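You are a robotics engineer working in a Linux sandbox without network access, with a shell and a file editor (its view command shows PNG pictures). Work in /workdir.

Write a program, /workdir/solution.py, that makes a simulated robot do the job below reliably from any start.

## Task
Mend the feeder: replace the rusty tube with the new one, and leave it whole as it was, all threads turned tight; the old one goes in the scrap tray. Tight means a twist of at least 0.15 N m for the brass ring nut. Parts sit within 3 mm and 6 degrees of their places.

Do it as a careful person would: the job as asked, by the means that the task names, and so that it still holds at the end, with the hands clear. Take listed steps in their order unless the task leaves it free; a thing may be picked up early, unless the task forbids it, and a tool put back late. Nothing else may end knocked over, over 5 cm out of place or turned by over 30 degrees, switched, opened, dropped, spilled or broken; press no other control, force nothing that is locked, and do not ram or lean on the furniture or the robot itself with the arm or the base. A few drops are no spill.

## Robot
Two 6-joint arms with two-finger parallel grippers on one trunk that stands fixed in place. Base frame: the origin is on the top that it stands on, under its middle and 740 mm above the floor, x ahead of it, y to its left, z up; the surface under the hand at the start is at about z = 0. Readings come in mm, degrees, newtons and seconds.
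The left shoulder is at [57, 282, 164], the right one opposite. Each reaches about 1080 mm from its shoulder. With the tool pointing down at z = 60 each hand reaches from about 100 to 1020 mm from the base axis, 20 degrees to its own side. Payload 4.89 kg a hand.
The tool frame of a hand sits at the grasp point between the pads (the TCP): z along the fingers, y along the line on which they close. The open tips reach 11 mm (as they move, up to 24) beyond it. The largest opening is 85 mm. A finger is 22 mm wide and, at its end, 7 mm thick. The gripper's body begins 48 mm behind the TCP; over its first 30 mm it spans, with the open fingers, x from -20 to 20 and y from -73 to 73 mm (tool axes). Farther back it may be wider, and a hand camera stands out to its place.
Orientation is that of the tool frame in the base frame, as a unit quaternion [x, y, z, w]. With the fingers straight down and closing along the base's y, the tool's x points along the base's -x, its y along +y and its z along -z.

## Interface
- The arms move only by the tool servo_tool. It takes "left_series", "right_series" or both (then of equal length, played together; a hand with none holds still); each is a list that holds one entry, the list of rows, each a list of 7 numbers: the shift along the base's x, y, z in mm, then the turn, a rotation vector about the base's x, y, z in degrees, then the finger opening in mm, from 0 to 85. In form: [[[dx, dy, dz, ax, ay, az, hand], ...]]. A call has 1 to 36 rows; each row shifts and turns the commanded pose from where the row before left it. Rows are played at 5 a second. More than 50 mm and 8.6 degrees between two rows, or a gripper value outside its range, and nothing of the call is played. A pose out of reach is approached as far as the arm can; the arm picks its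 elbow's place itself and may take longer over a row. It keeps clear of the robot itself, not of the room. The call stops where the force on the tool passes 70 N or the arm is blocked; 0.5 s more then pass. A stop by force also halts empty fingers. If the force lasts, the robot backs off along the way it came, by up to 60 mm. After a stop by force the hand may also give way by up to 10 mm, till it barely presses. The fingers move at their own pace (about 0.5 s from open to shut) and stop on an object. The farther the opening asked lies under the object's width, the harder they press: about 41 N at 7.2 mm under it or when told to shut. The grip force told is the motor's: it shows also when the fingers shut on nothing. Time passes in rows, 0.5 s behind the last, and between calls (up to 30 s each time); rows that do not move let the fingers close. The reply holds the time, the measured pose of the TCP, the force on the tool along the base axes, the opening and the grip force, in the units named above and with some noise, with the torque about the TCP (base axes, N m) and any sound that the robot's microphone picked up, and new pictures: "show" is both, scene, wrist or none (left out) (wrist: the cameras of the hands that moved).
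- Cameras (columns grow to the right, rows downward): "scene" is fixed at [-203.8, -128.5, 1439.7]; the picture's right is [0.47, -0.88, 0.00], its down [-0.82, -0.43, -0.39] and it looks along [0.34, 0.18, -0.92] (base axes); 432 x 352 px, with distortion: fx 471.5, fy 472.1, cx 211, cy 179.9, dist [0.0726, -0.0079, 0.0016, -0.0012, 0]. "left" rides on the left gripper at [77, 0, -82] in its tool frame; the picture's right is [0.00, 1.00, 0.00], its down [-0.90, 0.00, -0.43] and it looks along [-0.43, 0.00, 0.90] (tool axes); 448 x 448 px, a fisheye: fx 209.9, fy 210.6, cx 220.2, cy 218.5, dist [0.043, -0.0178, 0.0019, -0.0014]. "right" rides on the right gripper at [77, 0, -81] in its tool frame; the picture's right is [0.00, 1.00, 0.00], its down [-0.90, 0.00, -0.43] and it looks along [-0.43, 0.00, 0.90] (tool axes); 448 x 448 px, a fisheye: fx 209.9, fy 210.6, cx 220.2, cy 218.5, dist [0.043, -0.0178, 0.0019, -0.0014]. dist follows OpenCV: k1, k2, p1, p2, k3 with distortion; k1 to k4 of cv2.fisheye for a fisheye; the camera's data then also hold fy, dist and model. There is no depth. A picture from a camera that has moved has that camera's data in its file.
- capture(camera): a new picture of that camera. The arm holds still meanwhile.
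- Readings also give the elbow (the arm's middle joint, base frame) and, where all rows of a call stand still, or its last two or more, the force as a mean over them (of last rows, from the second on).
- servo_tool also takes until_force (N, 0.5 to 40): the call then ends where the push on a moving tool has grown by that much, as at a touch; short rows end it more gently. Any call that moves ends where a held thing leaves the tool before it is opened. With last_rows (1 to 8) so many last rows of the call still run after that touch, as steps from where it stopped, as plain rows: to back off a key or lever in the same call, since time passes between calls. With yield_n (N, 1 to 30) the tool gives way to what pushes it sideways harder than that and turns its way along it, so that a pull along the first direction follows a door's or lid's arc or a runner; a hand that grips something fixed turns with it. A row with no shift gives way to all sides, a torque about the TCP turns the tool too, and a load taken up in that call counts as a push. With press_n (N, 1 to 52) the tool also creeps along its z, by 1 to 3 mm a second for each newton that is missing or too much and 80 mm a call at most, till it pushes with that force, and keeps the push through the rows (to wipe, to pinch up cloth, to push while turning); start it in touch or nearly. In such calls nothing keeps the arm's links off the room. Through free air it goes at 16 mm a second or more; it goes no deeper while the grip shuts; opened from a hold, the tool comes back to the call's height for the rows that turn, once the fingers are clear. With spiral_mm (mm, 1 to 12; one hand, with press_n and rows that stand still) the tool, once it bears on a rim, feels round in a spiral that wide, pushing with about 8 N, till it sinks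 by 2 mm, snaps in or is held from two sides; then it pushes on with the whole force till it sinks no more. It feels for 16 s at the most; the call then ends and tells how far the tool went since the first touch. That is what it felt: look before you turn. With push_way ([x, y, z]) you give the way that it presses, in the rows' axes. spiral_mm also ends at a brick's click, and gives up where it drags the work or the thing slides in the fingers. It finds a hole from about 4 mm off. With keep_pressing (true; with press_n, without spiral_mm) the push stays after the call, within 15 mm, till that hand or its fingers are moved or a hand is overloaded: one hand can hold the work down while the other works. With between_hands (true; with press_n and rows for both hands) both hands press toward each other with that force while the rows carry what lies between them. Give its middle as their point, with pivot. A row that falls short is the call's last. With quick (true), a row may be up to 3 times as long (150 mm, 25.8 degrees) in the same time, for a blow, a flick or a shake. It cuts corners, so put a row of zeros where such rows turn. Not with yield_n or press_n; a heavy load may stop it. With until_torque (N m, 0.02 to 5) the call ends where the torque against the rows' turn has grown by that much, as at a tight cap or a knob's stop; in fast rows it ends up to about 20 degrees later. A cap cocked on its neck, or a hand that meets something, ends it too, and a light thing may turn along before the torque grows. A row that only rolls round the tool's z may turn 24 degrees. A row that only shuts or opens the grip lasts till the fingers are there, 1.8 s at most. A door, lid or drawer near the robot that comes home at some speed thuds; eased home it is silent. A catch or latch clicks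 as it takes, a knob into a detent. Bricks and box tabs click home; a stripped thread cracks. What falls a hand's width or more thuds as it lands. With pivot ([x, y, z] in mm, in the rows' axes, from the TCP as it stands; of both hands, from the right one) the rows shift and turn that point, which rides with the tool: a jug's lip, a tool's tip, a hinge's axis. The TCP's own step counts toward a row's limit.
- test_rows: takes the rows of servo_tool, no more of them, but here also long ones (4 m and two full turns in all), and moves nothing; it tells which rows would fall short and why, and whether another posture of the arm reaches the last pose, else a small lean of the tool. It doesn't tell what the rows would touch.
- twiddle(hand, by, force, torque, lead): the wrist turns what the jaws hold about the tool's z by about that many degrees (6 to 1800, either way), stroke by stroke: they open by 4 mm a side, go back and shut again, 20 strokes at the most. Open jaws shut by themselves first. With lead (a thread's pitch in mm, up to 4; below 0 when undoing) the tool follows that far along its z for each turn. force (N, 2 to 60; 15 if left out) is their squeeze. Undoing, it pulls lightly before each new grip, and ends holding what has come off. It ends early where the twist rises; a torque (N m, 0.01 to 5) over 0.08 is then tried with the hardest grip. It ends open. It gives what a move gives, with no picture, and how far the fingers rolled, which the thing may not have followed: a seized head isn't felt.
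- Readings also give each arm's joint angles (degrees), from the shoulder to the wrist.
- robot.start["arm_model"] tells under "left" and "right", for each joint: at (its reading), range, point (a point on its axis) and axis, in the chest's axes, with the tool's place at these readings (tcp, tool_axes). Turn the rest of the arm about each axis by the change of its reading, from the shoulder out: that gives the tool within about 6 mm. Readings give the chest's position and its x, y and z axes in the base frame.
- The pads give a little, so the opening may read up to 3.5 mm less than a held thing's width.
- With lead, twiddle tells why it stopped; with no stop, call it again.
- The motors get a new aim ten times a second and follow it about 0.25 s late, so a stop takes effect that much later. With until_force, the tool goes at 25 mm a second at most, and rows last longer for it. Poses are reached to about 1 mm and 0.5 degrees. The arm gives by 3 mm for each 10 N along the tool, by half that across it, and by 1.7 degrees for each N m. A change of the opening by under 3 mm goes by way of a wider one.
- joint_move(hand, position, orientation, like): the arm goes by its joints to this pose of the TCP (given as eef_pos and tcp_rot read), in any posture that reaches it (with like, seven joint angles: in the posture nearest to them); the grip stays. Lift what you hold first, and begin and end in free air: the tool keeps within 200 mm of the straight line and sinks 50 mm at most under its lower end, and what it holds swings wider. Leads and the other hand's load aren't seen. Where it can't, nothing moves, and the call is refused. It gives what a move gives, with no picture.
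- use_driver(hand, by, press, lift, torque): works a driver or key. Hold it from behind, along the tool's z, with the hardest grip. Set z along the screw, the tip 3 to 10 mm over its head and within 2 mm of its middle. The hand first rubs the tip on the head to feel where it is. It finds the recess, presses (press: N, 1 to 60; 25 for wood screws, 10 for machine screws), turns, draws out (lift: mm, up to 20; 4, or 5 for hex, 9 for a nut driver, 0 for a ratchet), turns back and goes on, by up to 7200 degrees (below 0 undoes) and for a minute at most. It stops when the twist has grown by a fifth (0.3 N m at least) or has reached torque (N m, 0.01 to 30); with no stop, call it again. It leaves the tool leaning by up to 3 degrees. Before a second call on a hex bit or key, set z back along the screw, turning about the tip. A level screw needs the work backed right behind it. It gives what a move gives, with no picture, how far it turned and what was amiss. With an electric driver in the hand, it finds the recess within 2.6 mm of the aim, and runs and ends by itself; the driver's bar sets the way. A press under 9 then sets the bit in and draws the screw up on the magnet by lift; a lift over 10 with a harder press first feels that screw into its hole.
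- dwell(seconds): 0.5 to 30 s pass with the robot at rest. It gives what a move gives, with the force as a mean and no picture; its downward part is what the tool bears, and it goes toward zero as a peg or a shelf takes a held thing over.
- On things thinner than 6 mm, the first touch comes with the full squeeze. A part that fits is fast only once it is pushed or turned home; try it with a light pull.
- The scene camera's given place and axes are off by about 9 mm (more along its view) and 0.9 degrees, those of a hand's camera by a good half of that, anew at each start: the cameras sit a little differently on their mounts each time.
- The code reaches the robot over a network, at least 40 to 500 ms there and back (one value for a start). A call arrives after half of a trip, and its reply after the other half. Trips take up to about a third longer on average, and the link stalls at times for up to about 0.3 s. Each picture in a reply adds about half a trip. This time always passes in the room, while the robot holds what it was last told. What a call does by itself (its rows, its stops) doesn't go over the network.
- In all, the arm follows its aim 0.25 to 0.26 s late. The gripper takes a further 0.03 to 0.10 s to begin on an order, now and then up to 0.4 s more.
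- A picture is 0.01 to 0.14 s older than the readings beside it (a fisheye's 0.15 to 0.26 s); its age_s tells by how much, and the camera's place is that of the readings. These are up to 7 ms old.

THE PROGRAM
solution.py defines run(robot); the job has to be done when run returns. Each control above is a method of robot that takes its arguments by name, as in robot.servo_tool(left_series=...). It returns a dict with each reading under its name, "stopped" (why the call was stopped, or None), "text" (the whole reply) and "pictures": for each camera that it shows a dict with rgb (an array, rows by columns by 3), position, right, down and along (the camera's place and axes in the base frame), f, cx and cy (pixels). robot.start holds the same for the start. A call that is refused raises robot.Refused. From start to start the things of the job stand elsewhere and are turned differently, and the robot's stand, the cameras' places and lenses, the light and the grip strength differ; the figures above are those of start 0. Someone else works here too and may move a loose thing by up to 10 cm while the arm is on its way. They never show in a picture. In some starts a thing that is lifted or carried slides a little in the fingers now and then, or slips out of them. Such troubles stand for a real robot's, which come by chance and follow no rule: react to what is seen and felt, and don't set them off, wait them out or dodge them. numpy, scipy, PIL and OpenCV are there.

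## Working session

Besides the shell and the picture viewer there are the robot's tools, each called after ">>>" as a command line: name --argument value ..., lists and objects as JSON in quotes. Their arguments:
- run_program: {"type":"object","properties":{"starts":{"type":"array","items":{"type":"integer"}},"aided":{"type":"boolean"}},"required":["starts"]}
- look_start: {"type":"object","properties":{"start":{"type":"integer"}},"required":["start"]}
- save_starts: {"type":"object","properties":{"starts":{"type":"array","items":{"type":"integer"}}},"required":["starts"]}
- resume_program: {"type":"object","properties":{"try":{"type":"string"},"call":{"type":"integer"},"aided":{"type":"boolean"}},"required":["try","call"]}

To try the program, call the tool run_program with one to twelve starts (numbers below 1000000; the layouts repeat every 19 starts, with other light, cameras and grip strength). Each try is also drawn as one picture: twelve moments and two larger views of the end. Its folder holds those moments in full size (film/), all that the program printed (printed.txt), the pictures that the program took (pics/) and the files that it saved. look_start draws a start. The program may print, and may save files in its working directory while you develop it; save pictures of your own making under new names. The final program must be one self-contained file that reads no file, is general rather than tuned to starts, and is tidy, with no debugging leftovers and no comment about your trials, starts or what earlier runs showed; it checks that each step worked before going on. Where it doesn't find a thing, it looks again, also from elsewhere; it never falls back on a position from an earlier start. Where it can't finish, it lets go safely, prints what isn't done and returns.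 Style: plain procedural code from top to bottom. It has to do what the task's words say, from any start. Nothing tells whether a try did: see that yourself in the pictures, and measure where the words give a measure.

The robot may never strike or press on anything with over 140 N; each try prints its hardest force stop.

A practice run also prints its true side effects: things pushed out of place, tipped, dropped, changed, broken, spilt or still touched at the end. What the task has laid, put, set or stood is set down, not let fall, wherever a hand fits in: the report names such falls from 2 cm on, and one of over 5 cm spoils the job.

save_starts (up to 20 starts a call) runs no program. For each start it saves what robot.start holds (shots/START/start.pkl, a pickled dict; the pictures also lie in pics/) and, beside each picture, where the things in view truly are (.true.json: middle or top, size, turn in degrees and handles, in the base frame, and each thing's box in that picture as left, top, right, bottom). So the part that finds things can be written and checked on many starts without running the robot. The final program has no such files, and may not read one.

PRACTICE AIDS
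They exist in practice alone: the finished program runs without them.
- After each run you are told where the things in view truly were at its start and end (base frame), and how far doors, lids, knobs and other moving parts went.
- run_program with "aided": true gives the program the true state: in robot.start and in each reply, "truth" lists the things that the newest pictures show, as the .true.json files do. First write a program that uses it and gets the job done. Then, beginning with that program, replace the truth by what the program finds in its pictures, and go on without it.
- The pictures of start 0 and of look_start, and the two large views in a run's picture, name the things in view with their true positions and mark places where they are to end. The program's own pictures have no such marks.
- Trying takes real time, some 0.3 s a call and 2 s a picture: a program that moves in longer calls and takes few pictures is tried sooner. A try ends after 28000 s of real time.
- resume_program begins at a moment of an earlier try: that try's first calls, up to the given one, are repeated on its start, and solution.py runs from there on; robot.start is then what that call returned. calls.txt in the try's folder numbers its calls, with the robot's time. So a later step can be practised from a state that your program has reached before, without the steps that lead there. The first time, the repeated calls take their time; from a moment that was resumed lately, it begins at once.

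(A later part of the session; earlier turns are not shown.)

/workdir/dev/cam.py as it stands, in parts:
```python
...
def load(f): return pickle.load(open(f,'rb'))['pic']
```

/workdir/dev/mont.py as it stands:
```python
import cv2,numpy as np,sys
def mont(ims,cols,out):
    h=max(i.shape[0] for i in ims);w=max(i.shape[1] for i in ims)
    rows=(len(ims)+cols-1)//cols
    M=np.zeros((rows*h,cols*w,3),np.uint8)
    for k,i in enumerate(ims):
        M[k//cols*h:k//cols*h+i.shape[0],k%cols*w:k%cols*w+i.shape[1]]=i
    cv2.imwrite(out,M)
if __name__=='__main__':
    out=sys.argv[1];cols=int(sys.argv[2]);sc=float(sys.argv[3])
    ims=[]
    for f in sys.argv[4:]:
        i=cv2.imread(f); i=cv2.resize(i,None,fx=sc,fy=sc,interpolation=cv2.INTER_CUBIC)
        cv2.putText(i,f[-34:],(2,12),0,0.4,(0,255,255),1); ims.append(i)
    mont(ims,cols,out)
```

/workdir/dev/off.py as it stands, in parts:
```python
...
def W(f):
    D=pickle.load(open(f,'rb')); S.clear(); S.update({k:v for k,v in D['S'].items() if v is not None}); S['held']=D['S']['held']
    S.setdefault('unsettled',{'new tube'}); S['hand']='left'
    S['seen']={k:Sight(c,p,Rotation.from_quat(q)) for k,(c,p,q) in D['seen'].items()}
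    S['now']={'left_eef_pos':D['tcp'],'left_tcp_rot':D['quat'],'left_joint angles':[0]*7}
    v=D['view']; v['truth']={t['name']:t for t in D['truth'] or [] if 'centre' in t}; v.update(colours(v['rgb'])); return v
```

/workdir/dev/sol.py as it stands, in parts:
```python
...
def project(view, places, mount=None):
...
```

View /workdir/runs/020_start105/film.png

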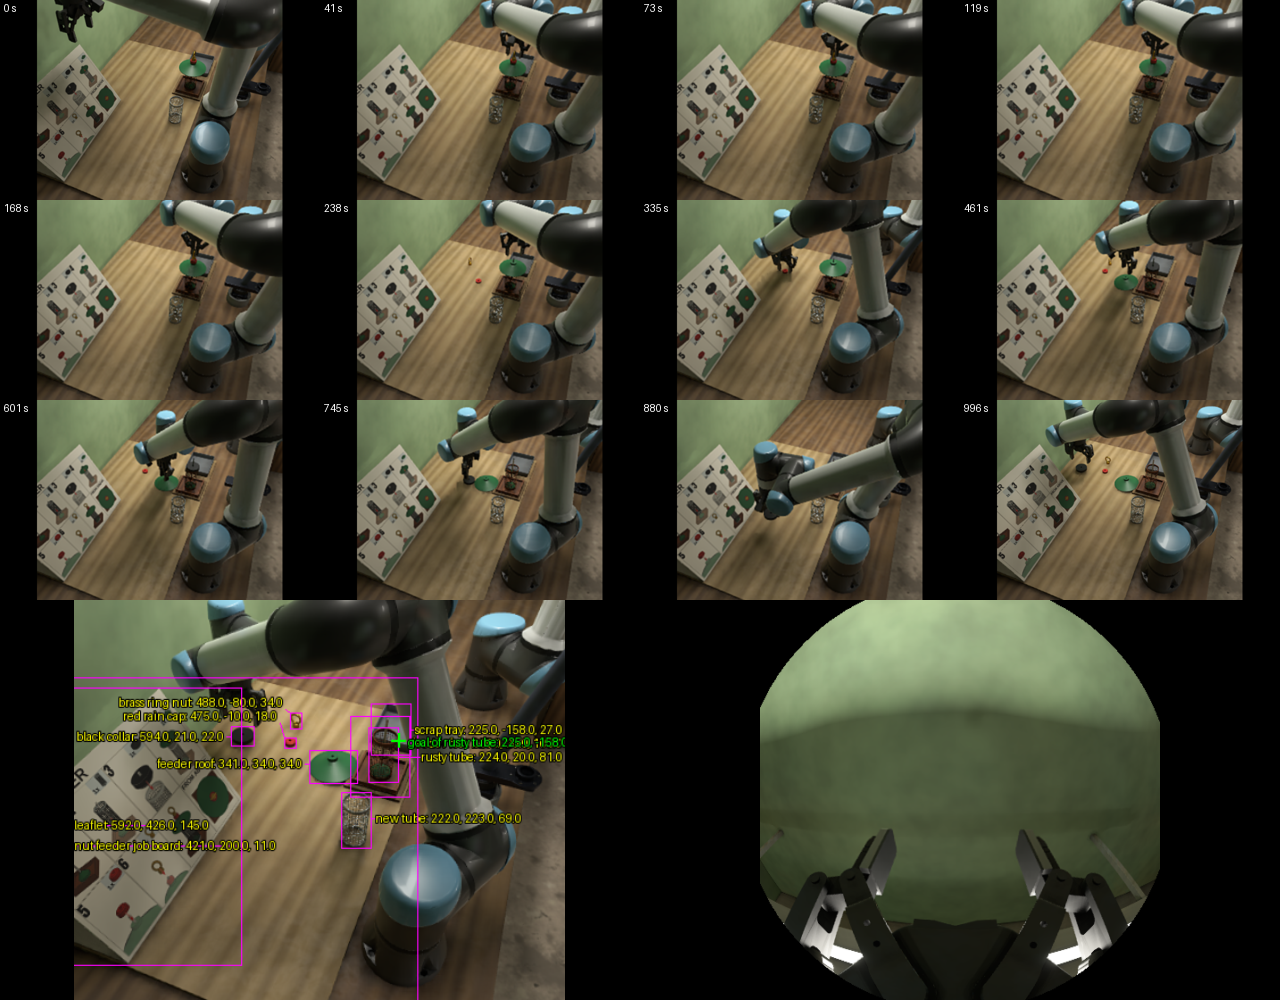

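```bash
cd /workdir/dev; cat crop.py; cat off.py; python - <<'E'
import pickle,glob,collections
seen=collections.OrderedDict()
for f in sorted(glob.glob('../runs/0[12]*/v*.pkl')):
    d=pickle.load(open(f,'rb'))
    for t in d.get('truth') or []:
        if t['name'] in('red rain cap','black collar') and 'centre' in t and t.get('tilt',0)>150 and d['tcp'][2]<130 and abs(d['tcp'][0]-t['centre'][0])<20 and abs(d['tcp'][1]-t['centre'][1])<20:
            print(f,t['name'],t['centre'],t['tilt'],d['tcp'].round())
E
```

```text
# crop.py out-size radius_mm scale file:name ...   crops round the true place of a thing
import sys
from off import *
from mont import mont
cols=int(sys.argv[1]); rad=float(sys.argv[2]); ims=[]
for a in sys.argv[3:]:
    st,n,name=a.split(':'); run,st=st.split('/')
    v=W('../runs/%s_start%s/v%03d.pkl'%(run,st,int(n)))
    t=v['truth'].get(NAMES[name]); c=np.array(t['centre'] if t else [*tcp()[:2],20])
    p=project(v,c); r=rad*v['f']/np.linalg.norm(c-v['position']); k=128/r
    im=cv2.warpAffine(v['rgb'][...,::-1],np.float32([[k,0,128-k*p[0]],[0,k,128-k*p[1]]]),(256,256),flags=cv2.INTER_CUBIC)
    cv2.putText(im,a+(' t%s'%t['tilt'] if t else ''),(2,12),0,0.4,(0,255,255),1); ims.append(im)
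    if t: print(a,t['centre'],t['tilt'],t['yaw'],t['foot_top_z'])
mont(ims,cols,'m.png')
import sol,pickle,glob,numpy as np,cv2
from sol import *
np.set_printoptions(precision=2,suppress=True,linewidth=200)
NAMES={'nut':'brass ring nut','cap':'red rain cap','roof':'feeder roof','collar':'black collar','new tube':'new tube','old tube':'rusty tube'}
def W(f):
    D=pickle.load(open(f,'rb')); S.clear(); S.update({k:v for k,v in D['S'].items() if v is not None}); S['held']=D['S']['held']
    S.setdefault('unsettled',{'new tube'}); S['hand']='left'
    S['seen']={k:Sight(c,p,Rotation.from_quat(q)) for k,(c,p,q) in D['seen'].items()}
    S['now']={'left_eef_pos':D['tcp'],'left_tcp_rot':D['quat'],'left_joint angles':[0]*7}
    v=D['view']; v['truth']={t['name']:t for t in D['truth'] or [] if 'centre' in t}; v.update(colours(v['rgb'])); return v
../runs/020_start0/v021.pkl red rain cap [371.0, 7.0, 18.0] 180 [370.   6.  86.]
../runs/020_start0/v046.pkl black collar [408.0, 13.0, 22.0] 180 [407.  12.  84.]
../runs/020_start105/v014.pkl red rain cap [382.0, 36.0, 18.0] 180 [382.  34.  87.]
../runs/020_start21/v023.pkl black collar [375.0, -14.0, 22.0] 180 [375. -15.  82.]
```

```bash
cd /workdir/dev; python crop.py 4 24 020/105:14:cap 020/105:21:cap 020/105:13:cap 020/105:20:cap 020/0:21:cap 020/0:20:cap 020/0:46:collar 020/21:23:collar; grep -n "view21\|view20\|view46\|grasp" ../runs/020_start0/log.txt | cut -c1-150 | sed -n 1,16p
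```

```text
020/105:14:cap [382.0, 36.0, 18.0] 180 68.0 [12.0, 24.0]
020/105:21:cap [380.0, 16.0, 18.0] 0 -58.0 [12.0, 24.0]
020/105:13:cap [382.0, 36.0, 18.0] 180 68.0 [12.0, 24.0]
020/105:20:cap [380.0, 16.0, 18.0] 0 -58.0 [12.0, 24.0]
020/0:21:cap [371.0, 7.0, 18.0] 180 110.0 [12.0, 24.0]
020/0:20:cap [371.0, 7.0, 18.0] 180 110.0 [12.0, 24.0]
020/0:46:collar [408.0, 13.0, 22.0] 180 92.0 [12.0, 31.0]
020/21:23:collar [375.0, -14.0, 22.0] 180 94.0 [12.0, 31.0]
10:  51 c33 grasp (nut <0.70 (224.9 19.9 184) h87 u1.0>) -> True | p (225 20 224.9) y88 F (-0.8 0.1 0.6) T 0.6 g 6.3 l
47: 232 c156 grasp (cap <0.69 (224.6 19.6 172) h0 u1.0>) -> True | p (224.8 20 196.5) y90 F (0 0.2 0.6) T 0.01 g 26.1 l
64: 295 c209 grasp (cap <0.80 (406.5 10.1 12) h0 u1.0>) -> True | p (406.4 9.7 37.6) y130 F (0.3 0.1 0.4) T 0.03 g 26.5 l
73: 337 c245 scan (view20 cap (369 10.7 26) 130) -> <0.62 (370.5 7.2 12) h0 u1.0> | p (369.5 12.4 261.5) y50 F (0.3 -0.8 1.2) T -0.03 g 50.7 l
82: 362 c264 grasp (cap <0.85 (369.7 6.1 12) h0 u1.0>) -> True | p (369.9 6.8 35.9) y50 F (-1 0.3 -0.1) T 0 g 27.4 l
93: 396 c289 grasp (roof <0.86 (224.6 19.6 138) h0 u1.0>) -> True | p (224.8 19.6 188) y90 F (0.6 0.6 -0.3) T 0.01 g 24.7 l
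110: 463 c343 grasp (roof <0.94 (373.4 -73.9 12) h0 u1.0>) -> True | p (373.1 -74 61.8) y90 F (-0.2 -0.2 1.1) T 0 g 24.6 l
127: 523 c395 grasp (roof <0.63 (421.1 -23 46) h0 u-1.0>) -> False | p (421.9 -23.6 100.6) y50 F (0.3 -0.5 -0.3) T 0 g 34.1 l
137: 551 c418 grasp (roof <0.91 (427.8 -35.8 46) h0 u-1.0>) -> True | p (427.5 -35.6 52.5) y50 F (-1.2 -0.2 0.8) T -0.01 g 25.3 l
175: 625 c485 grasp (collar <0.69 (224.7 19.9 131) h0 u1.0>) -> True | p (224 21.1 157.1) y90 F (-0.1 0.2 0.8) T -0.03 g 57.9 l
192: 703 c546 grasp (collar <0.69 (408 13.2 31) h0 u-1.0>) -> True | p (408.3 13 33.3) y130 F (0.4 -0.1 0.1) T 0.03 g 57.3 l
```

View /workdir/dev/m.png

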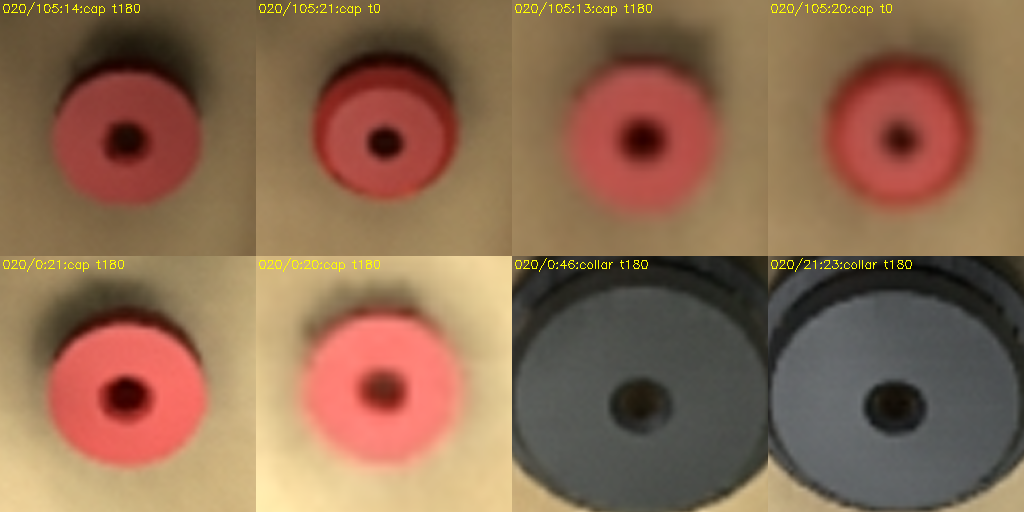

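```bash
cd /workdir; f(){ awk '/DROP/{p=1} p' runs/020_start$1/log.txt | grep -v "  test\|rod tip\|heading_for\|weight\|lower\|find (\|on_feeder\|close_on" | sed 's/ F (.*//' | cut -c1-170; }; f 2 | head -64; echo; f 110 | tail -45
```

```text
 229 c155 DROP cap d158 l85 -> ([86.0, -4.0, 25.0], 90) | p (382 -14 260.7) y90
 247 c174 scan (view12 cap (340 100) 360 None) -> <0.52 (312.7 -41.6 26) h119 u0.0> | p (330.4 99.8 399.6) y90
 252 c179 scan (view13 cap (309.2 -35.2 26) 130) -> <0.68 (310.8 -39 26) h94 u0.0> | p (310.3 -35.2 261.2) y10
 272 c189 draw_out (cap <0.68 (310.8 -39 26) h94 u0.0>) -> None | p (325.7 -33 260.2) y-2
 277 c194 scan (view14 cap (380.3 -33.7 26) 130) -> <0.63 (319.4 -40.4 26) h104 u0.0> | p (380.9 -33.2 260.3) y90
 280 c199 scan (view15 cap (317.7 -33.3 26) 130) -> <0.61 (317.2 -40.9 26) h76 u0.0> | p (317.8 -32.5 259.3) y90
 301 c209 draw_out (cap <0.61 (317.2 -40.9 26) h76 u0.0>) -> None | p (330.5 -35.6 259.7) y-3
 306 c214 scan (view16 cap (388.8 -37.1 26) 130) -> <0.62 (323.7 -42.2 26) h102 u0.0> | p (389.3 -36.8 259.8) y90
 309 c219 scan (view17 cap (322.2 -35 26) 130) -> <0.60 (321.4 -42.7 26) h73 u0.0> | p (323.7 -34.3 260.1) y90
 331 c229 draw_out (cap <0.60 (321.4 -42.7 26) h73 u0.0>) -> None | p (340.1 -35.5 259.6) y-4
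 335 c234 scan (view18 cap (393.4 -40.1 26) 130) -> <0.61 (331.3 -42.9 26) h101 u0.0> | p (393.7 -39.7 259.6) y90
 339 c239 scan (view19 cap (329.9 -35.7 26) 130) -> <0.60 (328.6 -43.1 26) h74 u0.0> | p (330 -35.6 260.2) y90
 360 c249 draw_out (cap <0.60 (328.6 -43.1 26) h74 u0.0>) -> None | p (338.6 -37.8 260.6) y-4
 365 c254 scan (view20 cap (400.6 -40.6 26) 130) -> <0.64 (331 -44.4 26) h100 u0.0> | p (400.4 -41.5 259.5) y90
 368 c259 scan (view21 cap (329.8 -37.2 26) 130) -> <0.59 (328.9 -44.6 26) h74 u0.0> | p (330.1 -37.9 260.7) y90
 389 c269 draw_out (cap <0.59 (328.9 -44.6 26) h74 u0.0>) -> None | p (344.5 -38.7 259.2) y-4
 394 c274 scan (view22 cap (400.7 -43 26) 130) -> <0.61 (336.2 -45.7 26) h102 u0.0> | p (400.5 -43.2 259.7) y90
 397 c279 scan (view23 cap (334.7 -38.6 26) 130) -> <0.60 (334 -45.6 26) h72 u0.0> | p (334.5 -38.6 260.3) y90
 429 c296 grasp (cap <0.67 (336.4 -45.6 26) h101 u0.0>) -> False | p (335 -39.9 112.4) y281
 437 c302 scan (view25 cap (335 -38.4 26) 130) -> <0.63 (334.1 -45.1 26) h74 u0.0> | p (335.3 -37.8 259.1) y130
 467 c321 grasp (cap <0.66 (336.2 -45.8 26) h101 u0.0>) -> False | p (335.5 -39.1 111.8) y101
 472 c327 scan (view27 cap (334.9 -38.6 26) 130) -> <0.64 (334.2 -45.3 26) h75 u0.0> | p (334.9 -38.4 260.8) y130
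 502 c347 grasp (cap <0.66 (336.5 -45.9 26) h102 u0.0>) -> False | p (335.4 -40.7 111.8) y102
 507 c353 scan (view29 cap (334.9 -38.7 26) 130) -> <0.63 (334 -45.4 26) h72 u0.0> | p (334.8 -38.6 259.5) y130
 543 c377 grasp (cap <0.75 (335.9 -45.5 26) h97 u0.0>) -> False | p (335.5 -39.3 111.4) y277
 551 c383 scan (view31 cap (335 -38.2 26) 130) -> <0.63 (333.9 -45.4 26) h74 u0.0> | p (335 -38.3 259.9) y130
 584 c404 grasp (cap <0.75 (336.1 -45.4 26) h98 u0.0>) -> False | p (335 -39.7 111.7) y278
 584 c404 pick_up (cap) RAISED Stuck('the cap cannot be picked up') | p (335 -39.7 111.7) y278
 609 c423 grasp (roof <0.86 (224.7 -29.1 138) h0 u1.0>) -> True | p (225.2 -28.8 188.3) y90
 622 c433   !! None ['heard: thud'] | p (364.3 -48 258.4) y90
 627 c438 DROP roof d140 l0 -> ([131.0, -19.0, 37.0], 8) | p (364.6 -47.8 259.3) y90
 645 c457 scan (view38 roof (340 100) 360 None) -> <0.91 (353.1 -50.9 12) h0 u1.0> | p (330.2 100.8 400.1) y90
 650 c462 scan (view39 roof (353.1 -50.9 29.2) 130) -> <0.91 (354.5 -47.3 12) h0 u1.0> | p (353.4 -49.7 261) y130
 673 c481 grasp (roof <0.70 (353 -50.1 12) h0 u1.0>) -> True | p (354 -51.2 68.7) y130
 673 c481 pick_up (roof) -> None | p (354 -51.2 68.7) y130
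 684 c488   !! None ['heard: thud'] | p (388.5 -44.4 265.5) y90
 689 c492 DROP roof d164 l0 -> ([153.0, -2.0, 41.0], 12) | p (388.6 -44.4 265.5) y90
 706 c511 scan (view45 roof (340 100) 360 None) -> <0.86 (373.3 -38.2 12) h0 u1.0> | p (329.7 99.2 399.5) y90
 712 c516 scan (view46 roof (373.3 -38.2 29.2) 130) -> <0.87 (376.1 -31.2 46) h0 u-1.0> | p (373.1 -38.1 258.5) y10
 731 c531 grasp (roof <0.81 (380 -32.5 46) h0 u-1.0>) -> False | p (381 -33.3 101) y10
 734 c535 scan (view48 roof (380 -32.5 28.8) 130) -> <0.88 (377.1 -32.5 46) h0 u-1.0> | p (378.1 -31 261.9) y10
 752 c549 grasp (roof <0.80 (379 -27.2 46) h0 u-1.0>) -> False | p (378.9 -26.7 101.8) y10
 754 c553 scan (view50 roof (379 -27.2 28.8) 130) -> <0.88 (375.4 -31 46) h0 u-1.0> | p (379.7 -28.3 259.9) y10
 778 c573 grasp (roof <0.80 (378.7 -28.7 46) h0 u-1.0>) -> False | p (378.2 -29.1 101.8) y10
 780 c577 scan (view52 roof (378.7 -28.7 28.8) 130) -> <0.88 (375.8 -29.1 46) h0 u-1.0> | p (380.5 -27.3 257.7) y10
 802 c595 grasp (roof <0.81 (378.8 -35 46) h0 u-1.0>) -> False | p (379.8 -35.2 101.2) y10
 804 c599 scan (view54 roof (378.8 -35 28.8) 130) -> <0.87 (376.2 -32.7 46) h0 u-1.0> | p (376.4 -35 259.5) y10
 827 c618 grasp (roof <0.80 (379.8 -31.2 46) h0 u-1.0>) -> False | p (379.1 -30.4 102.3) y10
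 830 c622 scan (view56 roof (379.8 -31.2 28.8) 130) -> <0.87 (376.8 -32.3 46) h0 u-1.0> | p (380.8 -30.9 259.4) y10
 849 c637 grasp (roof <0.80 (379.2 -35.3 46) h0 u-1.0>) -> False | p (379.3 -36.5 101.5) y10
 852 c641 scan (view58 roof (379.2 -35.3 28.8) 130) -> <0.88 (377 -33.8 46) h0 u-1.0> | p (378.3 -34.3 260.1) y10
 871 c656 grasp (roof <0.79 (380.2 -30.7 46) h0 u-1.0>) -> False | p (379 -30.2 101.8) y10
 874 c660 scan (view60 roof (380.2 -30.7 28.8) 130) -> <0.87 (376.4 -32.1 46) h0 u-1.0> | p (380.9 -31.4 259) y10
 894 c676 grasp (roof <0.79 (379.9 -30.6 46) h0 u-1.0>) -> False | p (380.5 -30.5 101.6) y10
 896 c680 scan (view62 roof (379.9 -30.6 28.8) 130) -> <0.88 (376.1 -32 46) h0 u-1.0> | p (379.1 -30.6 260.2) y10
 921 c701 grasp (roof <0.79 (379.4 -29 46) h0 u-1.0>) -> False | p (379.4 -29.2 101.7) y10
 924 c705 scan (view64 roof (379.4 -29 28.8) 130) -> <0.87 (376.1 -31.8 46) h0 u-1.0> | p (379.2 -28.5 258.8) y10
 942 c719 grasp (roof <0.79 (378.8 -31.4 46) h0 u-1.0>) -> False | p (379.2 -30.7 102.8) y10
 942 c719 pick_up (roof) RAISED Stuck('the roof cannot be picked up') | p (379.2 -30.7 102.8) y10
 962 c733 grasp (collar <0.68 (224.7 -29.1 131) h0 u1.0>) -> True | p (224.3 -29.2 157.8) y90
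 980 c747 DROP collar d110 l0 -> ([96.0, 49.0, 25.0], 10) | p (334.2 -24.2 260.7) y90
 997 c766 scan (view71 collar (340 100) 360 None) -> <0.86 (320.1 17.8 12) h0 u1.0> | p (329.8 100 401.1) y90
1003 c771 scan (view72 collar (320.1 17.8 20.2) 130) -> <0.86 (321.4 20.6 12) h0 u1.0> | p (319.6 17.6 260.5) y170
1028 c790 grasp (collar <0.71 (323.6 19.7 12) h0 u1.0>) -> True | p (324 19.6 38.2) y170

 614 c510 DROP old tube d159 l0 -> ([159.0, -12.0, 40.0], 90) | p (383.8 16.2 260.4) y90
 630 c529 scan (view47 old tube (340 100) 360 None) -> <0.47 (383.1 -51.2 40) h88 u0.0> | p (329.8 100 400.8) y90
 635 c534 scan (view48 old tube (384.6 5.8 40) 130) -> <0.36 (384.5 -50.3 40) h90 u0.0> | p (387.1 4.1 258.9) y90
 676 c561 grasp (old tube <0.44 (384.1 -30.3 40) h90 u0.0>) -> True | p (384.5 26.7 46.9) y270
 676 c561 pick_up (old tube) -> None | p (384.5 26.7 46.9) y270
 688 c570 put_down ((385.4 269.3)) -> True | p (382 269.4 94) y90
 694 c576 scan (view50 new tube (158.9 153.9 69) 130) -> <0.60 (159.8 152.5 12) h0 u1.0> | p (161.1 153.2 260.1) y90
 714 c597 grasp (new tube <0.53 (159.9 152.8 12) h0 u1.0>) -> True | p (160.2 153 137.6) y90
 714 c597 pick_up (new tube) -> None | p (160.2 153 137.6) y90
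 725 c605   !! None ['heard: thud'] | p (370.1 7.5 333.1) y90
 729 c609 DROP new tube d145 l0 -> ([145.0, -10.0, 69.0], 0) | p (370.3 7.4 333.8) y90
 746 c628 scan (view56 new tube (340 100) 360 None) -> <0.57 (370.3 7.1 12) h0 u1.0> | p (329.3 100 401.5) y90
 751 c633 scan (view57 new tube (370.3 7.1 69) 130) -> <0.54 (369.2 7.8 12) h0 u1.0> | p (369.2 8 261.4) y50
 780 c652 grasp (new tube <0.45 (344 -72.3 40) h72 u0.0>) -> False | p (369.2 8 93.9) y252
 789 c658 scan (view59 new tube (361.7 -18.1 40) 130) -> <0.60 (369.8 7.7 12) h0 u1.0> | p (361.2 -17.5 260.5) y50
 818 c679 grasp (new tube <0.46 (296.7 -33.2 40) h30 u0.0>) -> False | p (346.1 -4.9 94.4) y210
 824 c685 scan (view61 new tube (346.1 -4.7 40) 130) -> <0.52 (371.8 8.2 12) h0 u1.0> | p (345.2 -4.4 261) y130
 855 c704 grasp (new tube <0.46 (346.5 -71.8 40) h73 u0.0>) -> False | p (370.2 9.6 95.6) y253
 864 c710 scan (view63 new tube (362.7 -17.1 40) 130) -> <0.56 (369.1 8.4 12) h0 u1.0> | p (362.9 -16.7 259.9) y50
 897 c734 grasp (new tube <0.44 (346.2 -70.6 40) h73 u0.0>) -> False | p (370.3 12.2 95.2) y253
 906 c740 scan (view65 new tube (362.4 -16 40) 130) -> <0.62 (368.6 7.5 12) h0 u1.0> | p (362.2 -16.2 259.7) y50
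 942 c766 grasp (new tube <0.41 (346.4 -72.9 40) h75 u0.0>) -> False | p (356 -46.7 97.7) y255
 951 c772 scan (view67 new tube (361.2 -17.8 40) 130) -> <0.59 (368.8 7.8 12) h0 u1.0> | p (360.7 -17.2 260.3) y50
 980 c791 grasp (new tube <0.44 (346.2 -71.7 40) h73 u0.0>) -> False | p (371.1 10.4 95.4) y253
 989 c797 scan (view69 new tube (362.4 -17.1 40) 130) -> <0.60 (368.8 8.1 12) h0 u1.0> | p (362.7 -17.4 259.9) y50
1023 c822 grasp (new tube <0.44 (343 -72.3 40) h72 u0.0>) -> False | p (369.2 7.7 95.3) y252
1032 c828 scan (view71 new tube (360.7 -18.1 40) 130) -> <0.59 (368.4 7.6 12) h0 u1.0> | p (360 -18 259.6) y50
1058 c849 grasp (new tube <0.44 (344.8 -73.1 40) h73 u0.0>) -> False | p (368.6 8.6 95.7) y73
1062 c855 scan (view73 new tube (361 -18.4 40) 130) -> <0.61 (367.6 7.6 12) h0 u1.0> | p (360.8 -17.8 259.9) y50
1096 c877 grasp (new tube <0.45 (346.1 -74.1 40) h75 u0.0>) -> False | p (352.7 -45.3 98.8) y255
1105 c883 scan (view75 new tube (360.8 -19 40) 130) -> <0.60 (367.8 7.4 12) h0 u1.0> | p (360.9 -19.1 259.9) y50
1121 c899 grasp (new tube <0.47 (367.3 7.5 12) h0 u1.0>) -> True | p (367.2 7.1 136.4) y50
1121 c899 pick_up (new tube) -> None | p (367.2 7.1 136.4) y50
1129 c906   !! None ['heard: thud'] | p (407.8 11.9 333.2) y90
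1133 c910 DROP new tube d182 l0 -> ([183.0, -5.0, 69.0], 0) | p (407.2 11.7 333.2) y90
1150 c929 scan (view81 new tube (340 100) 360 None) -> <0.54 (408.4 11.9 12) h0 u1.0> | p (330.6 100.1 400.9) y90
1156 c934 scan (view82 new tube (408.4 11.9 69) 130) -> <0.53 (406.7 13.8 12) h0 u1.0> | p (409.3 10.8 259.2) y10
1177 c955 grasp (new tube <0.45 (406.3 13.3 12) h0 u1.0>) -> True | p (406.3 12.7 136) y10
1177 c955 pick_up (new tube) -> None | p (406.3 12.7 136) y10
1185 c962   !! None ['heard: thud'] | p (348 22.4 331.7) y90
1189 c966 DROP new tube d123 l0 -> ([129.0, 5.0, 69.0], 0) | p (347.8 22.4 331.5) y90
1205 c985 scan (view88 new tube (340 100) 360 None) -> <0.55 (354.4 23.4 12) h0 u1.0> | p (329.6 100.4 400.2) y90
1211 c990 scan (view89 new tube (354.4 23.4 69) 130) -> <0.57 (353.2 22.7 12) h0 u1.0> | p (353.6 23.2 260.2) y50
1231 c1011 grasp (new tube <0.44 (353 22.6 12) h0 u1.0>) -> True | p (352.3 22.4 136.8) y50
1231 c1011 pick_up (new tube) -> None | p (352.3 22.4 136.8) y50
```

```bash
cd /workdir; for s in 100 0 21; do grep -m1 -B4 "would m" runs/020_start$s/log.txt | cut -c1-420; echo; done; cat dev/kin.py; grep -B12 -m1 "no free place" runs/020_start107/log.txt | cut -c1-200;  grep -B6 -m1 "no free place" runs/020_start0/log.txt | cut -c1-200
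```

```text
 338 c232 heading_for ((475.1 40.3) 31.9 (90 50 130 10 170 220 270)) -> 90 | p (385.3 -200.3 339.6) y180 F (-0.1 0.5 -0.7) T -0.02 g 26.7 r
 350 c238 lower (44.9 3 5) -> False | p (474 41.5 44.4) y90 F (-0.7 0 -0.4) T -0.01 g 26.7 r
 351 c239 lower (21.9 2.5 2) -> True | p (474.6 40.7 38.8) y90 F (0.2 -1.2 0.8) T -0.01 g 26.7 r
 353 c241 put_down ((475.1 40.3)) -> True | p (472.7 40.3 83) y90 F (0.3 -0.6 0) T 0 g 50.6 r
 355 c243   !! None ["right hand out of reach, approached as far as the arm can: row 18 (row 18: the arm would meet the robot's body; short by 30.0 mm and 5.0 degrees)"] | p (474.2 41.4 260.5) y90 F (0.8 -0.7 0.3) T -0.04 g 50.6 r

 546 c413 lower (51.6 4 3) -> False | p (427 -35.8 52.4) y50 F (-0.4 -0.6 -0.3) T 0 g 34.0 l
 551 c418 close_on (roof 25 12) -> True | p (427.5 -35.6 52.5) y50 F (-1.2 -0.2 0.8) T -0.01 g 25.3 l
 551 c418 grasp (roof <0.91 (427.8 -35.8 46) h0 u-1.0>) -> True | p (427.5 -35.6 52.5) y50 F (-1.2 -0.2 0.8) T -0.01 g 25.3 l
 580 c432 close_on (roof 25 290.6) -> True | p (386.3 -257.4 341.1) y180 F (-0.5 0.6 1.4) T 0.02 g 25.9 r
 592 c438   test right hand would fall short: row 2, 3 (row 2: the arm would meet the other arm; short by 38.0 mm and 7.0 degrees; another posture of the arm reaches t | p (383.8 -201.2 342.3) y180 F (0.3 -0.2 -0.6) T 0.03 g 25.4 r

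 516 c323 heading_for ((475.3 20.2) 31.9 (90 50 130 10 170 220 270)) -> 90 | p (384.8 -199.7 340) y180 F (0.1 1 0.2) T -0.03 g 57.9 r
 528 c328 lower (44.9 3 5) -> False | p (474.9 21.3 44.3) y90 F (-0.1 0.2 -0.4) T 0 g 57.9 r
 530 c329 lower (21.9 2.5 2) -> True | p (475.3 21.6 39.3) y90 F (-0.6 0.1 0.4) T -0.02 g 57.9 r
 532 c331 put_down ((475.3 20.2)) -> True | p (475.1 22.6 82.9) y90 F (0.6 0.9 0.3) T -0.04 g 82.9 r
 534 c333   !! None ["right hand out of reach, approached as far as the arm can: row 16 (row 16: the arm would meet the robot's body; short by 8.0 mm and 1.0 degrees)"] | p (475.2 21.6 258.5) y90 F (-0.6 0.5 -0.2) T 0.01 g 82.9 r

import pickle,numpy as np
from scipy.spatial.transform import Rotation as R
from scipy.optimize import least_squares
import sol
D=pickle.load(open('/workdir/shots/0/start.pkl','rb')); M=D['arm_model']; chest=np.array(D['chest position'])
def joints(m): return [dict(at=a,range=r,point=p,axis=x) for a,r,p,x in zip(m['at'],m['range'],m['point'],m['axis'])]
def fk(h,q):
    m=M[h]; Rm=np.eye(3); t=np.zeros(3); pts=[]
    for j,a in zip(joints(m),q):
        p=np.array(j['point']); r=R.from_rotvec(np.array(j['axis'])*np.radians(a-j['at'])).as_matrix()
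        pts.append(Rm@p+t+chest); t=Rm@(p-r@p)+t; Rm=Rm@r
    return Rm@np.array(m['tcp'])+t+chest, Rm@np.array(m['tool_axes']).T, pts
def follow(h,q,goal,att,n=20):
    p0,r0,_=fk(h,q); r0=R.from_matrix(r0); w=(att*r0.inv()).as_rotvec(); q=np.array(q,float); Q=[]; err=0
    for i in range(1,n+1):
        p=p0+(np.array(goal)-p0)*i/n; r=R.from_rotvec(w*i/n)*r0
        def f(x):
            a,b,_=fk(h,x); return np.r_[a-p,200*(R.from_matrix(b)*r.inv()).as_rotvec(),0.01*(x-q)]
        s=least_squares(f,q); q=s.x; err=max(err,np.abs(s.fun[:6]).max()); Q.append(q)
    Q=np.array(Q); print(h,goal,'err %.1f'%err,'q',q.round(),'wrist2',Q[:,-2].min().round(),Q[:,-2].max().round(),'elbow',Q[:,-4].min().round(),Q[:,-4].max().round())
    return q
if __name__=='__main__':
    print(type(M['right']), M['right'].keys() if isinstance(M['right'],dict) else ''); print([(j['at'],j['range']) for j in joints(M['right'])])
    P=sol.pointing
    q0=[j['at'] for j in joints(M['right'])]
    qp=follow('right',q0,(350,-150,950),P(180,90))
    for x in (385,435):
        q=follow('right',qp,(560,-450,850),P(180,90)); q=follow('right',q,(x,-400,340),P(180,0,90)); q=follow('right',q,(x,-215,340),P(180,0,90))
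        q=follow('right',q,(x,-200,340),P(180))
        for spot in ((x+90,-225,40),(x+210,70,40)):
            a=follow('right',q,spot,P(90)); a=follow('right',a,(*spot[:2],260),P(90)); follow('right',a,(350,-150,950),P(180,90))
        q=follow('left',[j['at'] for j in joints(M['left'])],(x,-200,340),P(90)); q=follow('left',q,(x,-200,340),P(90,90)); q=follow('left',q,(x,-120,340),P(90,90));q=follow('left',q,(x,320,400),P(90))
1010 c641   test right hand would fall short: row 2, 3 (row 2: the arm would meet the other arm; short by 37.0 mm and 1.0 degrees; another posture of the arm reaches t | p (384.7 -199.7 340.9) y180 F 
1010 c642   test right hand would fall short: row 2, 3 (row 2: the arm would meet the other arm; short by 37.0 mm and 3.0 degrees; another posture of the arm reaches t | p (384.7 -199.7 340.9) y180 F 
1010 c643   test right hand would fall short: row 2, 3 (row 2: the arm would meet the other arm; short by 36.0 mm and 7.0 degrees; another posture of the arm reaches t | p (384.7 -199.7 340.9) y180 F 
1010 c644   test right hand would fall short: row 2, 3 (row 2: joint 6 at its end (1 is at the shoulder); short by 119.0 mm and 43.0 degrees; another posture of the ar | p (384.7 -199.7 340.9) y180 F 
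1010 c645   test right hand would fall short: row 2, 3 (row 2: the arm would meet the other arm; short by 186.0 mm and 27.0 degrees; another posture of the arm reaches | p (384.7 -199.7 340.9) y180 F 
1010 c646   test right hand would fall short: row 2, 3 (row 2: the arm would meet the other arm; short by 185.0 mm and 39.0 degrees; another posture of the arm reaches | p (384.7 -199.7 340.9) y180 F 
1010 c647   test right hand would fall short: row 2, 3 (row 2: the arm would meet the other arm; short by 186.0 mm and 15.0 degrees; another posture of the arm reaches | p (384.7 -199.7 340.9) y180 F 
1010 c648   test right hand would fall short: row 2, 3 (row 2: the arm would meet the other arm; short by 186.0 mm and 3.0 degrees; another posture of the arm reaches  | p (384.7 -199.7 340.9) y180 F 
1010 c649   test right hand would fall short: row 2, 3 (row 2: the arm would meet the other arm; short by 186.0 mm and 12.0 degrees; another posture of the arm reaches | p (384.7 -199.7 340.9) y180 F 
1010 c650   test right hand would fall short: row 2, 3 (row 2: the arm would meet the other arm; short by 186.0 mm and 27.0 degrees; another posture of the arm reaches | p (384.7 -199.7 340.9) y180 F 
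1010 c651   test right hand would fall short: row 2, 3 (row 2: the arm would meet the other arm; short by 186.0 mm and 52.0 degrees; another posture of the arm reaches | p (384.7 -199.7 340.9) y180 F 
1010 c652   !! None ['heard: thud'] | p (384.7 -199.7 340.9) y180 F (0 0.3 0) T 0.01 g 54.7 r
1025 c653 stand_up (new tube <0.59 (397.5 249.8 40) h90 u0.0>) RAISED Stuck('there is no free place for the new tube') | p (385.1 319.6 399.9) y90 F (-0.8 -0.1 -0.2) T -0.01 g 81.1 l
 592 c461   test right hand would fall short: row 2, 3 (row 2: the arm would meet the other arm; short by 187.0 mm and 15.0 degrees; another posture of the arm reaches | p (383.8 -201.2 342.3) y180 F 
 592 c462   test right hand would fall short: row 2, 3 (row 2: the arm would meet the other arm; short by 187.0 mm and 3.0 degrees; another posture of the arm reaches  | p (383.8 -201.2 342.3) y180 F 
 592 c463   test right hand would fall short: row 2, 3 (row 2: the arm would meet the other arm; short by 187.0 mm and 12.0 degrees; another posture of the arm reaches | p (383.8 -201.2 342.3) y180 F 
 592 c464   test right hand would fall short: row 2, 3 (row 2: the arm would meet the other arm; short by 188.0 mm and 27.0 degrees; another posture of the arm reaches | p (383.8 -201.2 342.3) y180 F 
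 592 c465   test right hand would fall short: row 2, 3 (row 2: the arm would meet the other arm; short by 191.0 mm and 51.0 degrees; another posture of the arm reaches | p (383.8 -201.2 342.3) y180 F 
 592 c466   !! None ['heard: thud'] | p (383.8 -201.2 342.3) y180 F (0.3 -0.2 -0.6) T 0.03 g 25.4 r
 602 c467 stand_up (roof <0.91 (427.8 -35.8 46) h0 u-1.0>) RAISED Stuck('there is no free place for the roof') | p (383.2 317.3 397.9) y90 F (-0.1 0.2 -0.3) T -0.01 g 48.7 l
```

```bash
cd /workdir/dev; python - <<'E'
import pickle,glob
for r in ('020_start107','011_start11','014_start106'):
  for f in sorted(glob.glob('../runs/%s/v*.pkl'%r)):
    d=pickle.load(open(f,'rb'))
    for t in d.get('truth') or []:
        if t['name']=='new tube' and 'centre' in t and t.get('tilt',0)>50 and abs(d['tcp'][0]-t['centre'][0])<40 and abs(d['tcp'][1]-t['centre'][1])<40:
            print(f,t['centre'],t['tilt'],d['tcp'].round())
print(t)
E
python crop.py 3 75 020/110:50:"new tube" 020/110:56:"new tube" 011/11:2:"new tube"; grep -n "band\|which end\|flip" sol_v2.py | head
```

```text
../runs/020_start107/v053.pkl [457.0, 18.0, 52.0] 77 [466.  28. 260.]
../runs/020_start107/v054.pkl [457.0, 18.0, 52.0] 77 [473.  54.  97.]
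../runs/020_start107/v055.pkl [398.0, 301.0, 39.0] 90 [385. 270. 259.]
../runs/020_start107/v056.pkl [398.0, 301.0, 39.0] 90 [398. 302. 260.]
../runs/020_start107/v057.pkl [398.0, 301.0, 39.0] 90 [397. 302.  97.]
../runs/011_start11/v014.pkl [124.0, 84.0, 27.0] 90 [127.  95. 260.]
../runs/014_start106/v013.pkl [124.0, 84.0, 27.0] 90 [125.  84. 260.]
../runs/014_start106/v017.pkl [124.0, 84.0, 27.0] 90 [123.  84. 260.]
../runs/014_start106/v018.pkl [424.0, 209.0, 40.0] 90 [425. 211. 259.]
{'name': 'nut feeder job board', 'centre': [471.0, 50.0, 11.0], 'size': [880.0, 540.0, 21.0], 'yaw': -90.0, 'tilt': 0, 'foot_top_z': [0.0, 21.0]}
020/110:50:new tube [160.0, 154.0, 69.0] 0 95.0 [12.0, 126.0]
020/110:56:new tube [370.0, 9.0, 69.0] 0 89.0 [12.0, 126.0]
011/11:2:new tube [124.0, 84.0, 27.0] 90 -93.0 [0.0, 55.0]
37:def band(*loops):
38:    """The convex pieces of a closed band that runs along these loops of points."""
56:RING = band(*[turn('x', 90).apply(circle(13.5 + r, z, 16)) + 28 * UP for r, z, _ in circle(3, 0, 8)])
57:TUBE = band(circle(28, 0, 16), circle(28, 114, 16))
```

```bash
cd /workdir/dev; python crop.py 4 75 020/107:56:"new tube" 014/106:17:"new tube" 014/106:18:"new tube" 020/110:56:"new tube"; python - <<'E'
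import pickle,glob
for f in sorted(glob.glob('../runs/014_start106/v*.pkl'))[16:]:
    d=pickle.load(open(f,'rb'))
    print(f[-8:],[(t['centre'],t['tilt'],t['yaw']) for t in d.get('truth') or [] if t['name']=='new tube' and 'centre' in t],end='; ')
E
```

```text
020/107:56:new tube [398.0, 301.0, 39.0] 90 0.0 [6.0, 73.0]
014/106:17:new tube [124.0, 84.0, 27.0] 90 -93.0 [0.0, 55.0]
014/106:18:new tube [424.0, 209.0, 40.0] 90 180.0 [10.0, 70.0]
020/110:56:new tube [370.0, 9.0, 69.0] 0 89.0 [12.0, 126.0]
v017.pkl [([124.0, 84.0, 27.0], 90, -93.0)]; v018.pkl [([424.0, 209.0, 40.0], 90, 180.0)]; v019.pkl [([424.0, 246.0, 69.0], 0, 174.0)]; v020.pkl [([424.0, 246.0, 69.0], 0, 174.0)]; v021.pkl [([428.0, 245.0, 69.0], 0, 169.0)]; v022.pkl [([428.0, 245.0, 69.0], 0, 169.0)]; v023.pkl [([428.0, 245.0, 69.0], 0, 169.0)]; v024.pkl [([428.0, 245.0, 69.0], 0, 169.0)]; v025.pkl [([428.0, 245.0, 69.0], 0, 169.0)]; v026.pkl [([428.0, 245.0, 69.0], 0, 169.0)]; v027.pkl [([435.0, -39.0, 69.0], 0, 168.0)]; v028.pkl [([435.0, -39.0, 69.0], 0, 168.0)]; v029.pkl [([435.0, -39.0, 69.0], 0, 168.0)]; v030.pkl [([435.0, -39.0, 69.0], 0, 168.0)]; v031.pkl [([435.0, -39.0, 69.0], 0, 168.0)]; v032.pkl [([435.0, -39.0, 69.0], 0, 168.0)]; v033.pkl [([435.0, -39.0, 69.0], 0, 168.0)]; v034.pkl [([275.0, -128.0, 81.0], 0, 168.0)]; v035.pkl [([275.0, -128.0, 81.0], 0, 168.0)]; v036.pkl [([275.0, -128.0, 81.0], 0, 168.0)]; v037.pkl [([275.0, -128.0, 81.0], 0, 168.0)]; v038.pkl [([275.0, -128.0, 81.0], 0, 168.0)]; v039.pkl [([275.0, -128.0, 81.0], 0, 168.0)]; v040.pkl [([275.0, -128.0, 81.0], 0, 168.0)]; v041.pkl [([275.0, -128.0, 81.0], 0, 168.0)]; v042.pkl [([275.0, -128.0, 81.0], 0, 168.0)]; v043.pkl [([275.0, -128.0, 81.0], 0, 168.0)]; v044.pkl [([275.0, -128.0, 81.0], 0, 168.0)]; v045.pkl [([275.0, -128.0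, 81.0], 0, 168.0)]; v046.pkl [([275.0, -128.0, 81.0], 0, 168.0)]; v047.pkl [([275.0, -128.0, 81.0], 0, 168.0)]; v048.pkl [([275.0, -128.0, 81.0], 0, 168.0)]; v049.pkl [([275.0, -128.0, 81.0], 0, 168.0)]; v050.pkl [([275.0, -128.0, 81.0], 0, 168.0)]; v051.pkl [([275.0, -128.0, 81.0], 0, 168.0)]; v052.pkl [([275.0, -128.0, 81.0], 0, 168.0)]; v053.pkl [([275.0, -128.0, 81.0], 0, 168.0)]; v054.pkl [([275.0, -129.0, 81.0], 0, 167.0)]; 
```

View /workdir/dev/m.png

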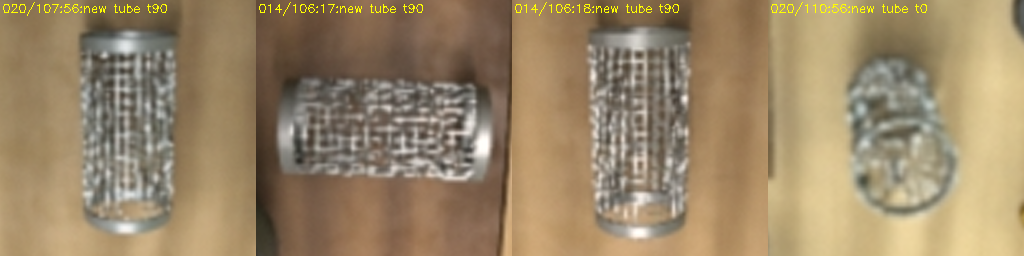

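```bash
cd /workdir/dev; python - <<'E'
import pickle,glob,collections
c=collections.Counter()
for f in sorted(glob.glob('../runs/0*/v*.pkl')):
    d=pickle.load(open(f,'rb'))
    for t in d.get('truth') or []:
        if 'tube' in t['name'] and 'centre' in t: c[t['name'],round(t['tilt']/30)*30]+=1
print(c)
from off import *
from mont import mont
ims=[]
for f in ('014_start106/v013','014_start106/v017','014_start106/v018','020_start107/v056','020_start107/v057','020_start110/v050'):
    v=W('../runs/%s.pkl'%f); t=v['truth']['new tube']; c=np.array(t['centre'],float)
    p=project(v,c); r=75*v['f']/np.linalg.norm(c-v['position']); k=200/r
    im=cv2.warpAffine(v['rgb'][...,::-1],np.float32([[k,0,200-k*p[0]],[0,k,200-k*p[1]]]),(400,400),flags=cv2.INTER_CUBIC)
    cv2.putText(im,f+' right=%s'%v['axes'][0].round(1),(2,12),0,0.4,(0,255,255),1); ims.append(im); print(t)
mont(ims,3,'m.png')
E
```

```text
Counter({('new tube', 0): 1628, ('rusty tube', 0): 1523, ('rusty tube', 90): 202, ('new tube', 90): 93, ('new tube', 180): 18, ('new tube', 30): 3})
{'name': 'new tube', 'centre': [124.0, 84.0, 27.0], 'size': [56.0, 55.0, 114.0], 'yaw': -93.0, 'tilt': 90, 'foot_top_z': [0.0, 55.0]}
{'name': 'new tube', 'centre': [124.0, 84.0, 27.0], 'size': [56.0, 55.0, 114.0], 'yaw': -93.0, 'tilt': 90, 'foot_top_z': [0.0, 55.0]}
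{'name': 'new tube', 'centre': [424.0, 209.0, 40.0], 'size': [56.0, 55.0, 114.0], 'yaw': 180.0, 'tilt': 90, 'foot_top_z': [10.0, 70.0]}
{'name': 'new tube', 'centre': [398.0, 301.0, 39.0], 'size': [56.0, 55.0, 114.0], 'yaw': 0.0, 'tilt': 90, 'foot_top_z': [6.0, 73.0]}
{'name': 'new tube', 'centre': [398.0, 301.0, 39.0], 'size': [56.0, 55.0, 114.0], 'yaw': 0.0, 'tilt': 90, 'foot_top_z': [6.0, 73.0]}
{'name': 'new tube', 'centre': [160.0, 154.0, 69.0], 'size': [56.0, 55.0, 114.0], 'yaw': 95.0, 'tilt': 0, 'foot_top_z': [12.0, 126.0]}
```

View /workdir/dev/m.png

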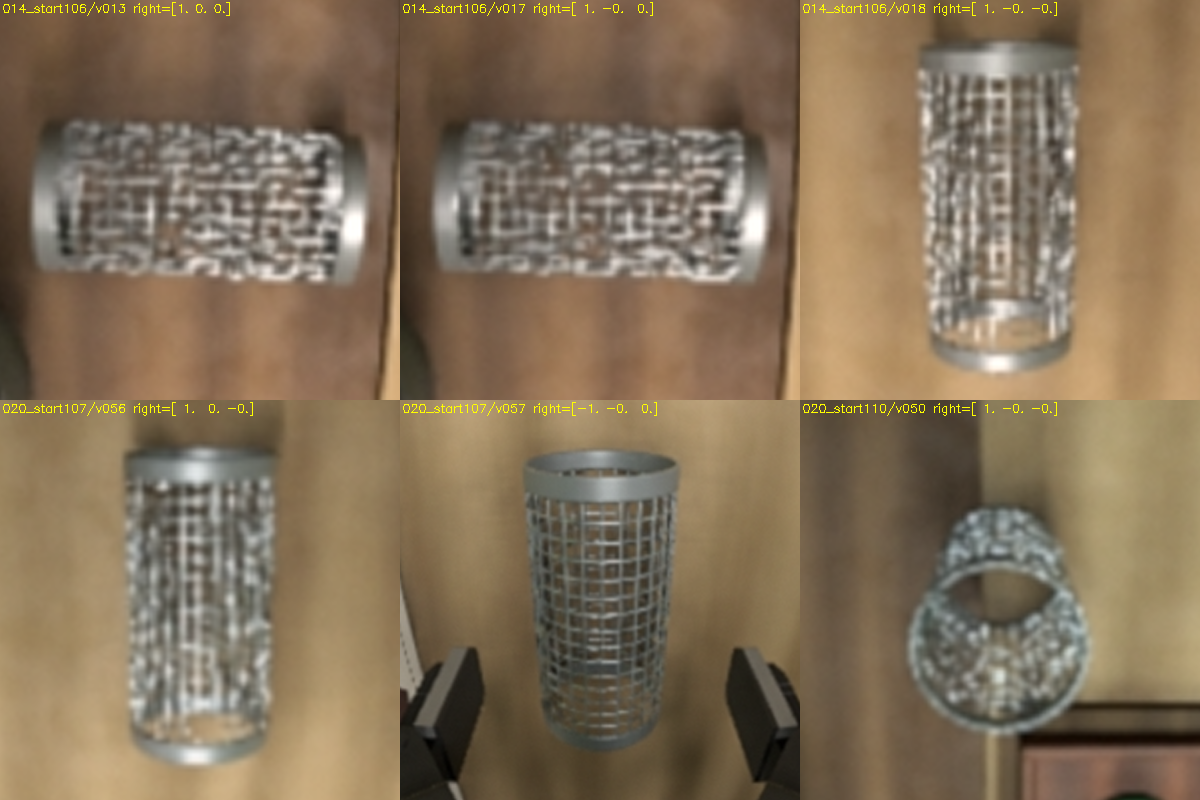

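```bash
cd /workdir/runs; for d in 00[6-9]_* 010_* 014_* 020_*; do [ -f $d/log.txt ] || continue; ax=$(grep -m1 calibrate $d/log.txt | sed 's/.*) (\([-0-9. ]*\))).*/\1/'); grep -A1 "left the tool" $d/log.txt | grep -v "^--" | sed "s/the commanded pose is now the measured one//; s/the held thing left the tool//; s/ F (.*//" | cut -c1-150 | sed "s/^/$d [$ax] /"; done | grep -v start104 | head -50; cat ../dev/drops.py
```

```text
014_start106 [270.4 -129.9]  286 c185   !! stopped in row 8 (left hand): ;  ['heard: thud'] | p (435.6 -128.9 237.8) y90
014_start106 [270.4 -129.9]  291 c186 put_down ((525.2 -80.1)) RAISED Slipped() | p (435.1 -131 97.1) y90
014_start106 [270.4 -129.9]  435 c298   !! stopped in row 4 (left hand): ;  [] | p (424.5 245 136.6) y90
014_start106 [270.4 -129.9]  439 c299 put_on (new tube) RAISED Slipped() | p (424.6 244.9 192.3) y90
014_start106 [270.4 -129.9]  481 c337   !! stopped in row 19 (left hand): ;  [] | p (435.1 244 191.9) y90
014_start106 [270.4 -129.9]  487 c338 put_on (new tube) RAISED Slipped() | p (433.6 -124.6 191.4) y90
014_start109 [222 19.7]  495 c394   !! stopped in row 8 (left hand): ;  ['heard: thud'] | p (384.6 18 233.3) y90
014_start109 [222 19.7]  498 c395 feel_for_rod (cap 90) RAISED Slipped() | p (280.5 18.7 234.6) y90
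import pickle,sys
plan=eval(sys.argv[1])
keys={}
for st,p in plan.items():
    d=pickle.load(open('/workdir/shots/%d/start.pkl'%st,'rb')); keys[tuple(round(x/3) for x in d['left_eef_pos'])]=p; keys[tuple(round(x/3) for x in d['left_eef_pos'])]=(d['left_eef_pos'],p)
print('''
_PLAN = %r
def _drop(k):
    if 'plan' not in S:
        S['plan'] = [list(x) for pos, p in _PLAN if np.linalg.norm(np.array(pos) - S['robot'].start['left_eef_pos']) < 3 for x in p]
    rows = [list(r) for r in k['left_series'][0]]
    if not S['held'] or 'axis' not in S: return k
    path = tcp() + np.cumsum(np.array(rows)[:, :3], 0)
    d0, d = apart(tcp(), S['axis']), np.array([apart(p, S['axis']) for p in path])
    for item in S['plan']:
        name, way, dist = item
        if name == S['held'] and (d0 < 20 and d[-1] > 140 if way == 'off' else d0 > 140 and d[-1] < 20):
            i = int(np.argmin(abs(d - dist)))
            rows = rows[:i + 2]
            for r in rows[i:]: r[6] = 85
            rows += [[0] * 6 + [85]] * 2 + [[0] * 6 + [0]] * 4
            S['plan'].remove(item); print('DROP', item, S['now']['time']); _log('DROP', item)
            return dict(k, left_series=[rows])
    return k
''' % [(list(v[0]),v[1]) for v in keys.values()])
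```

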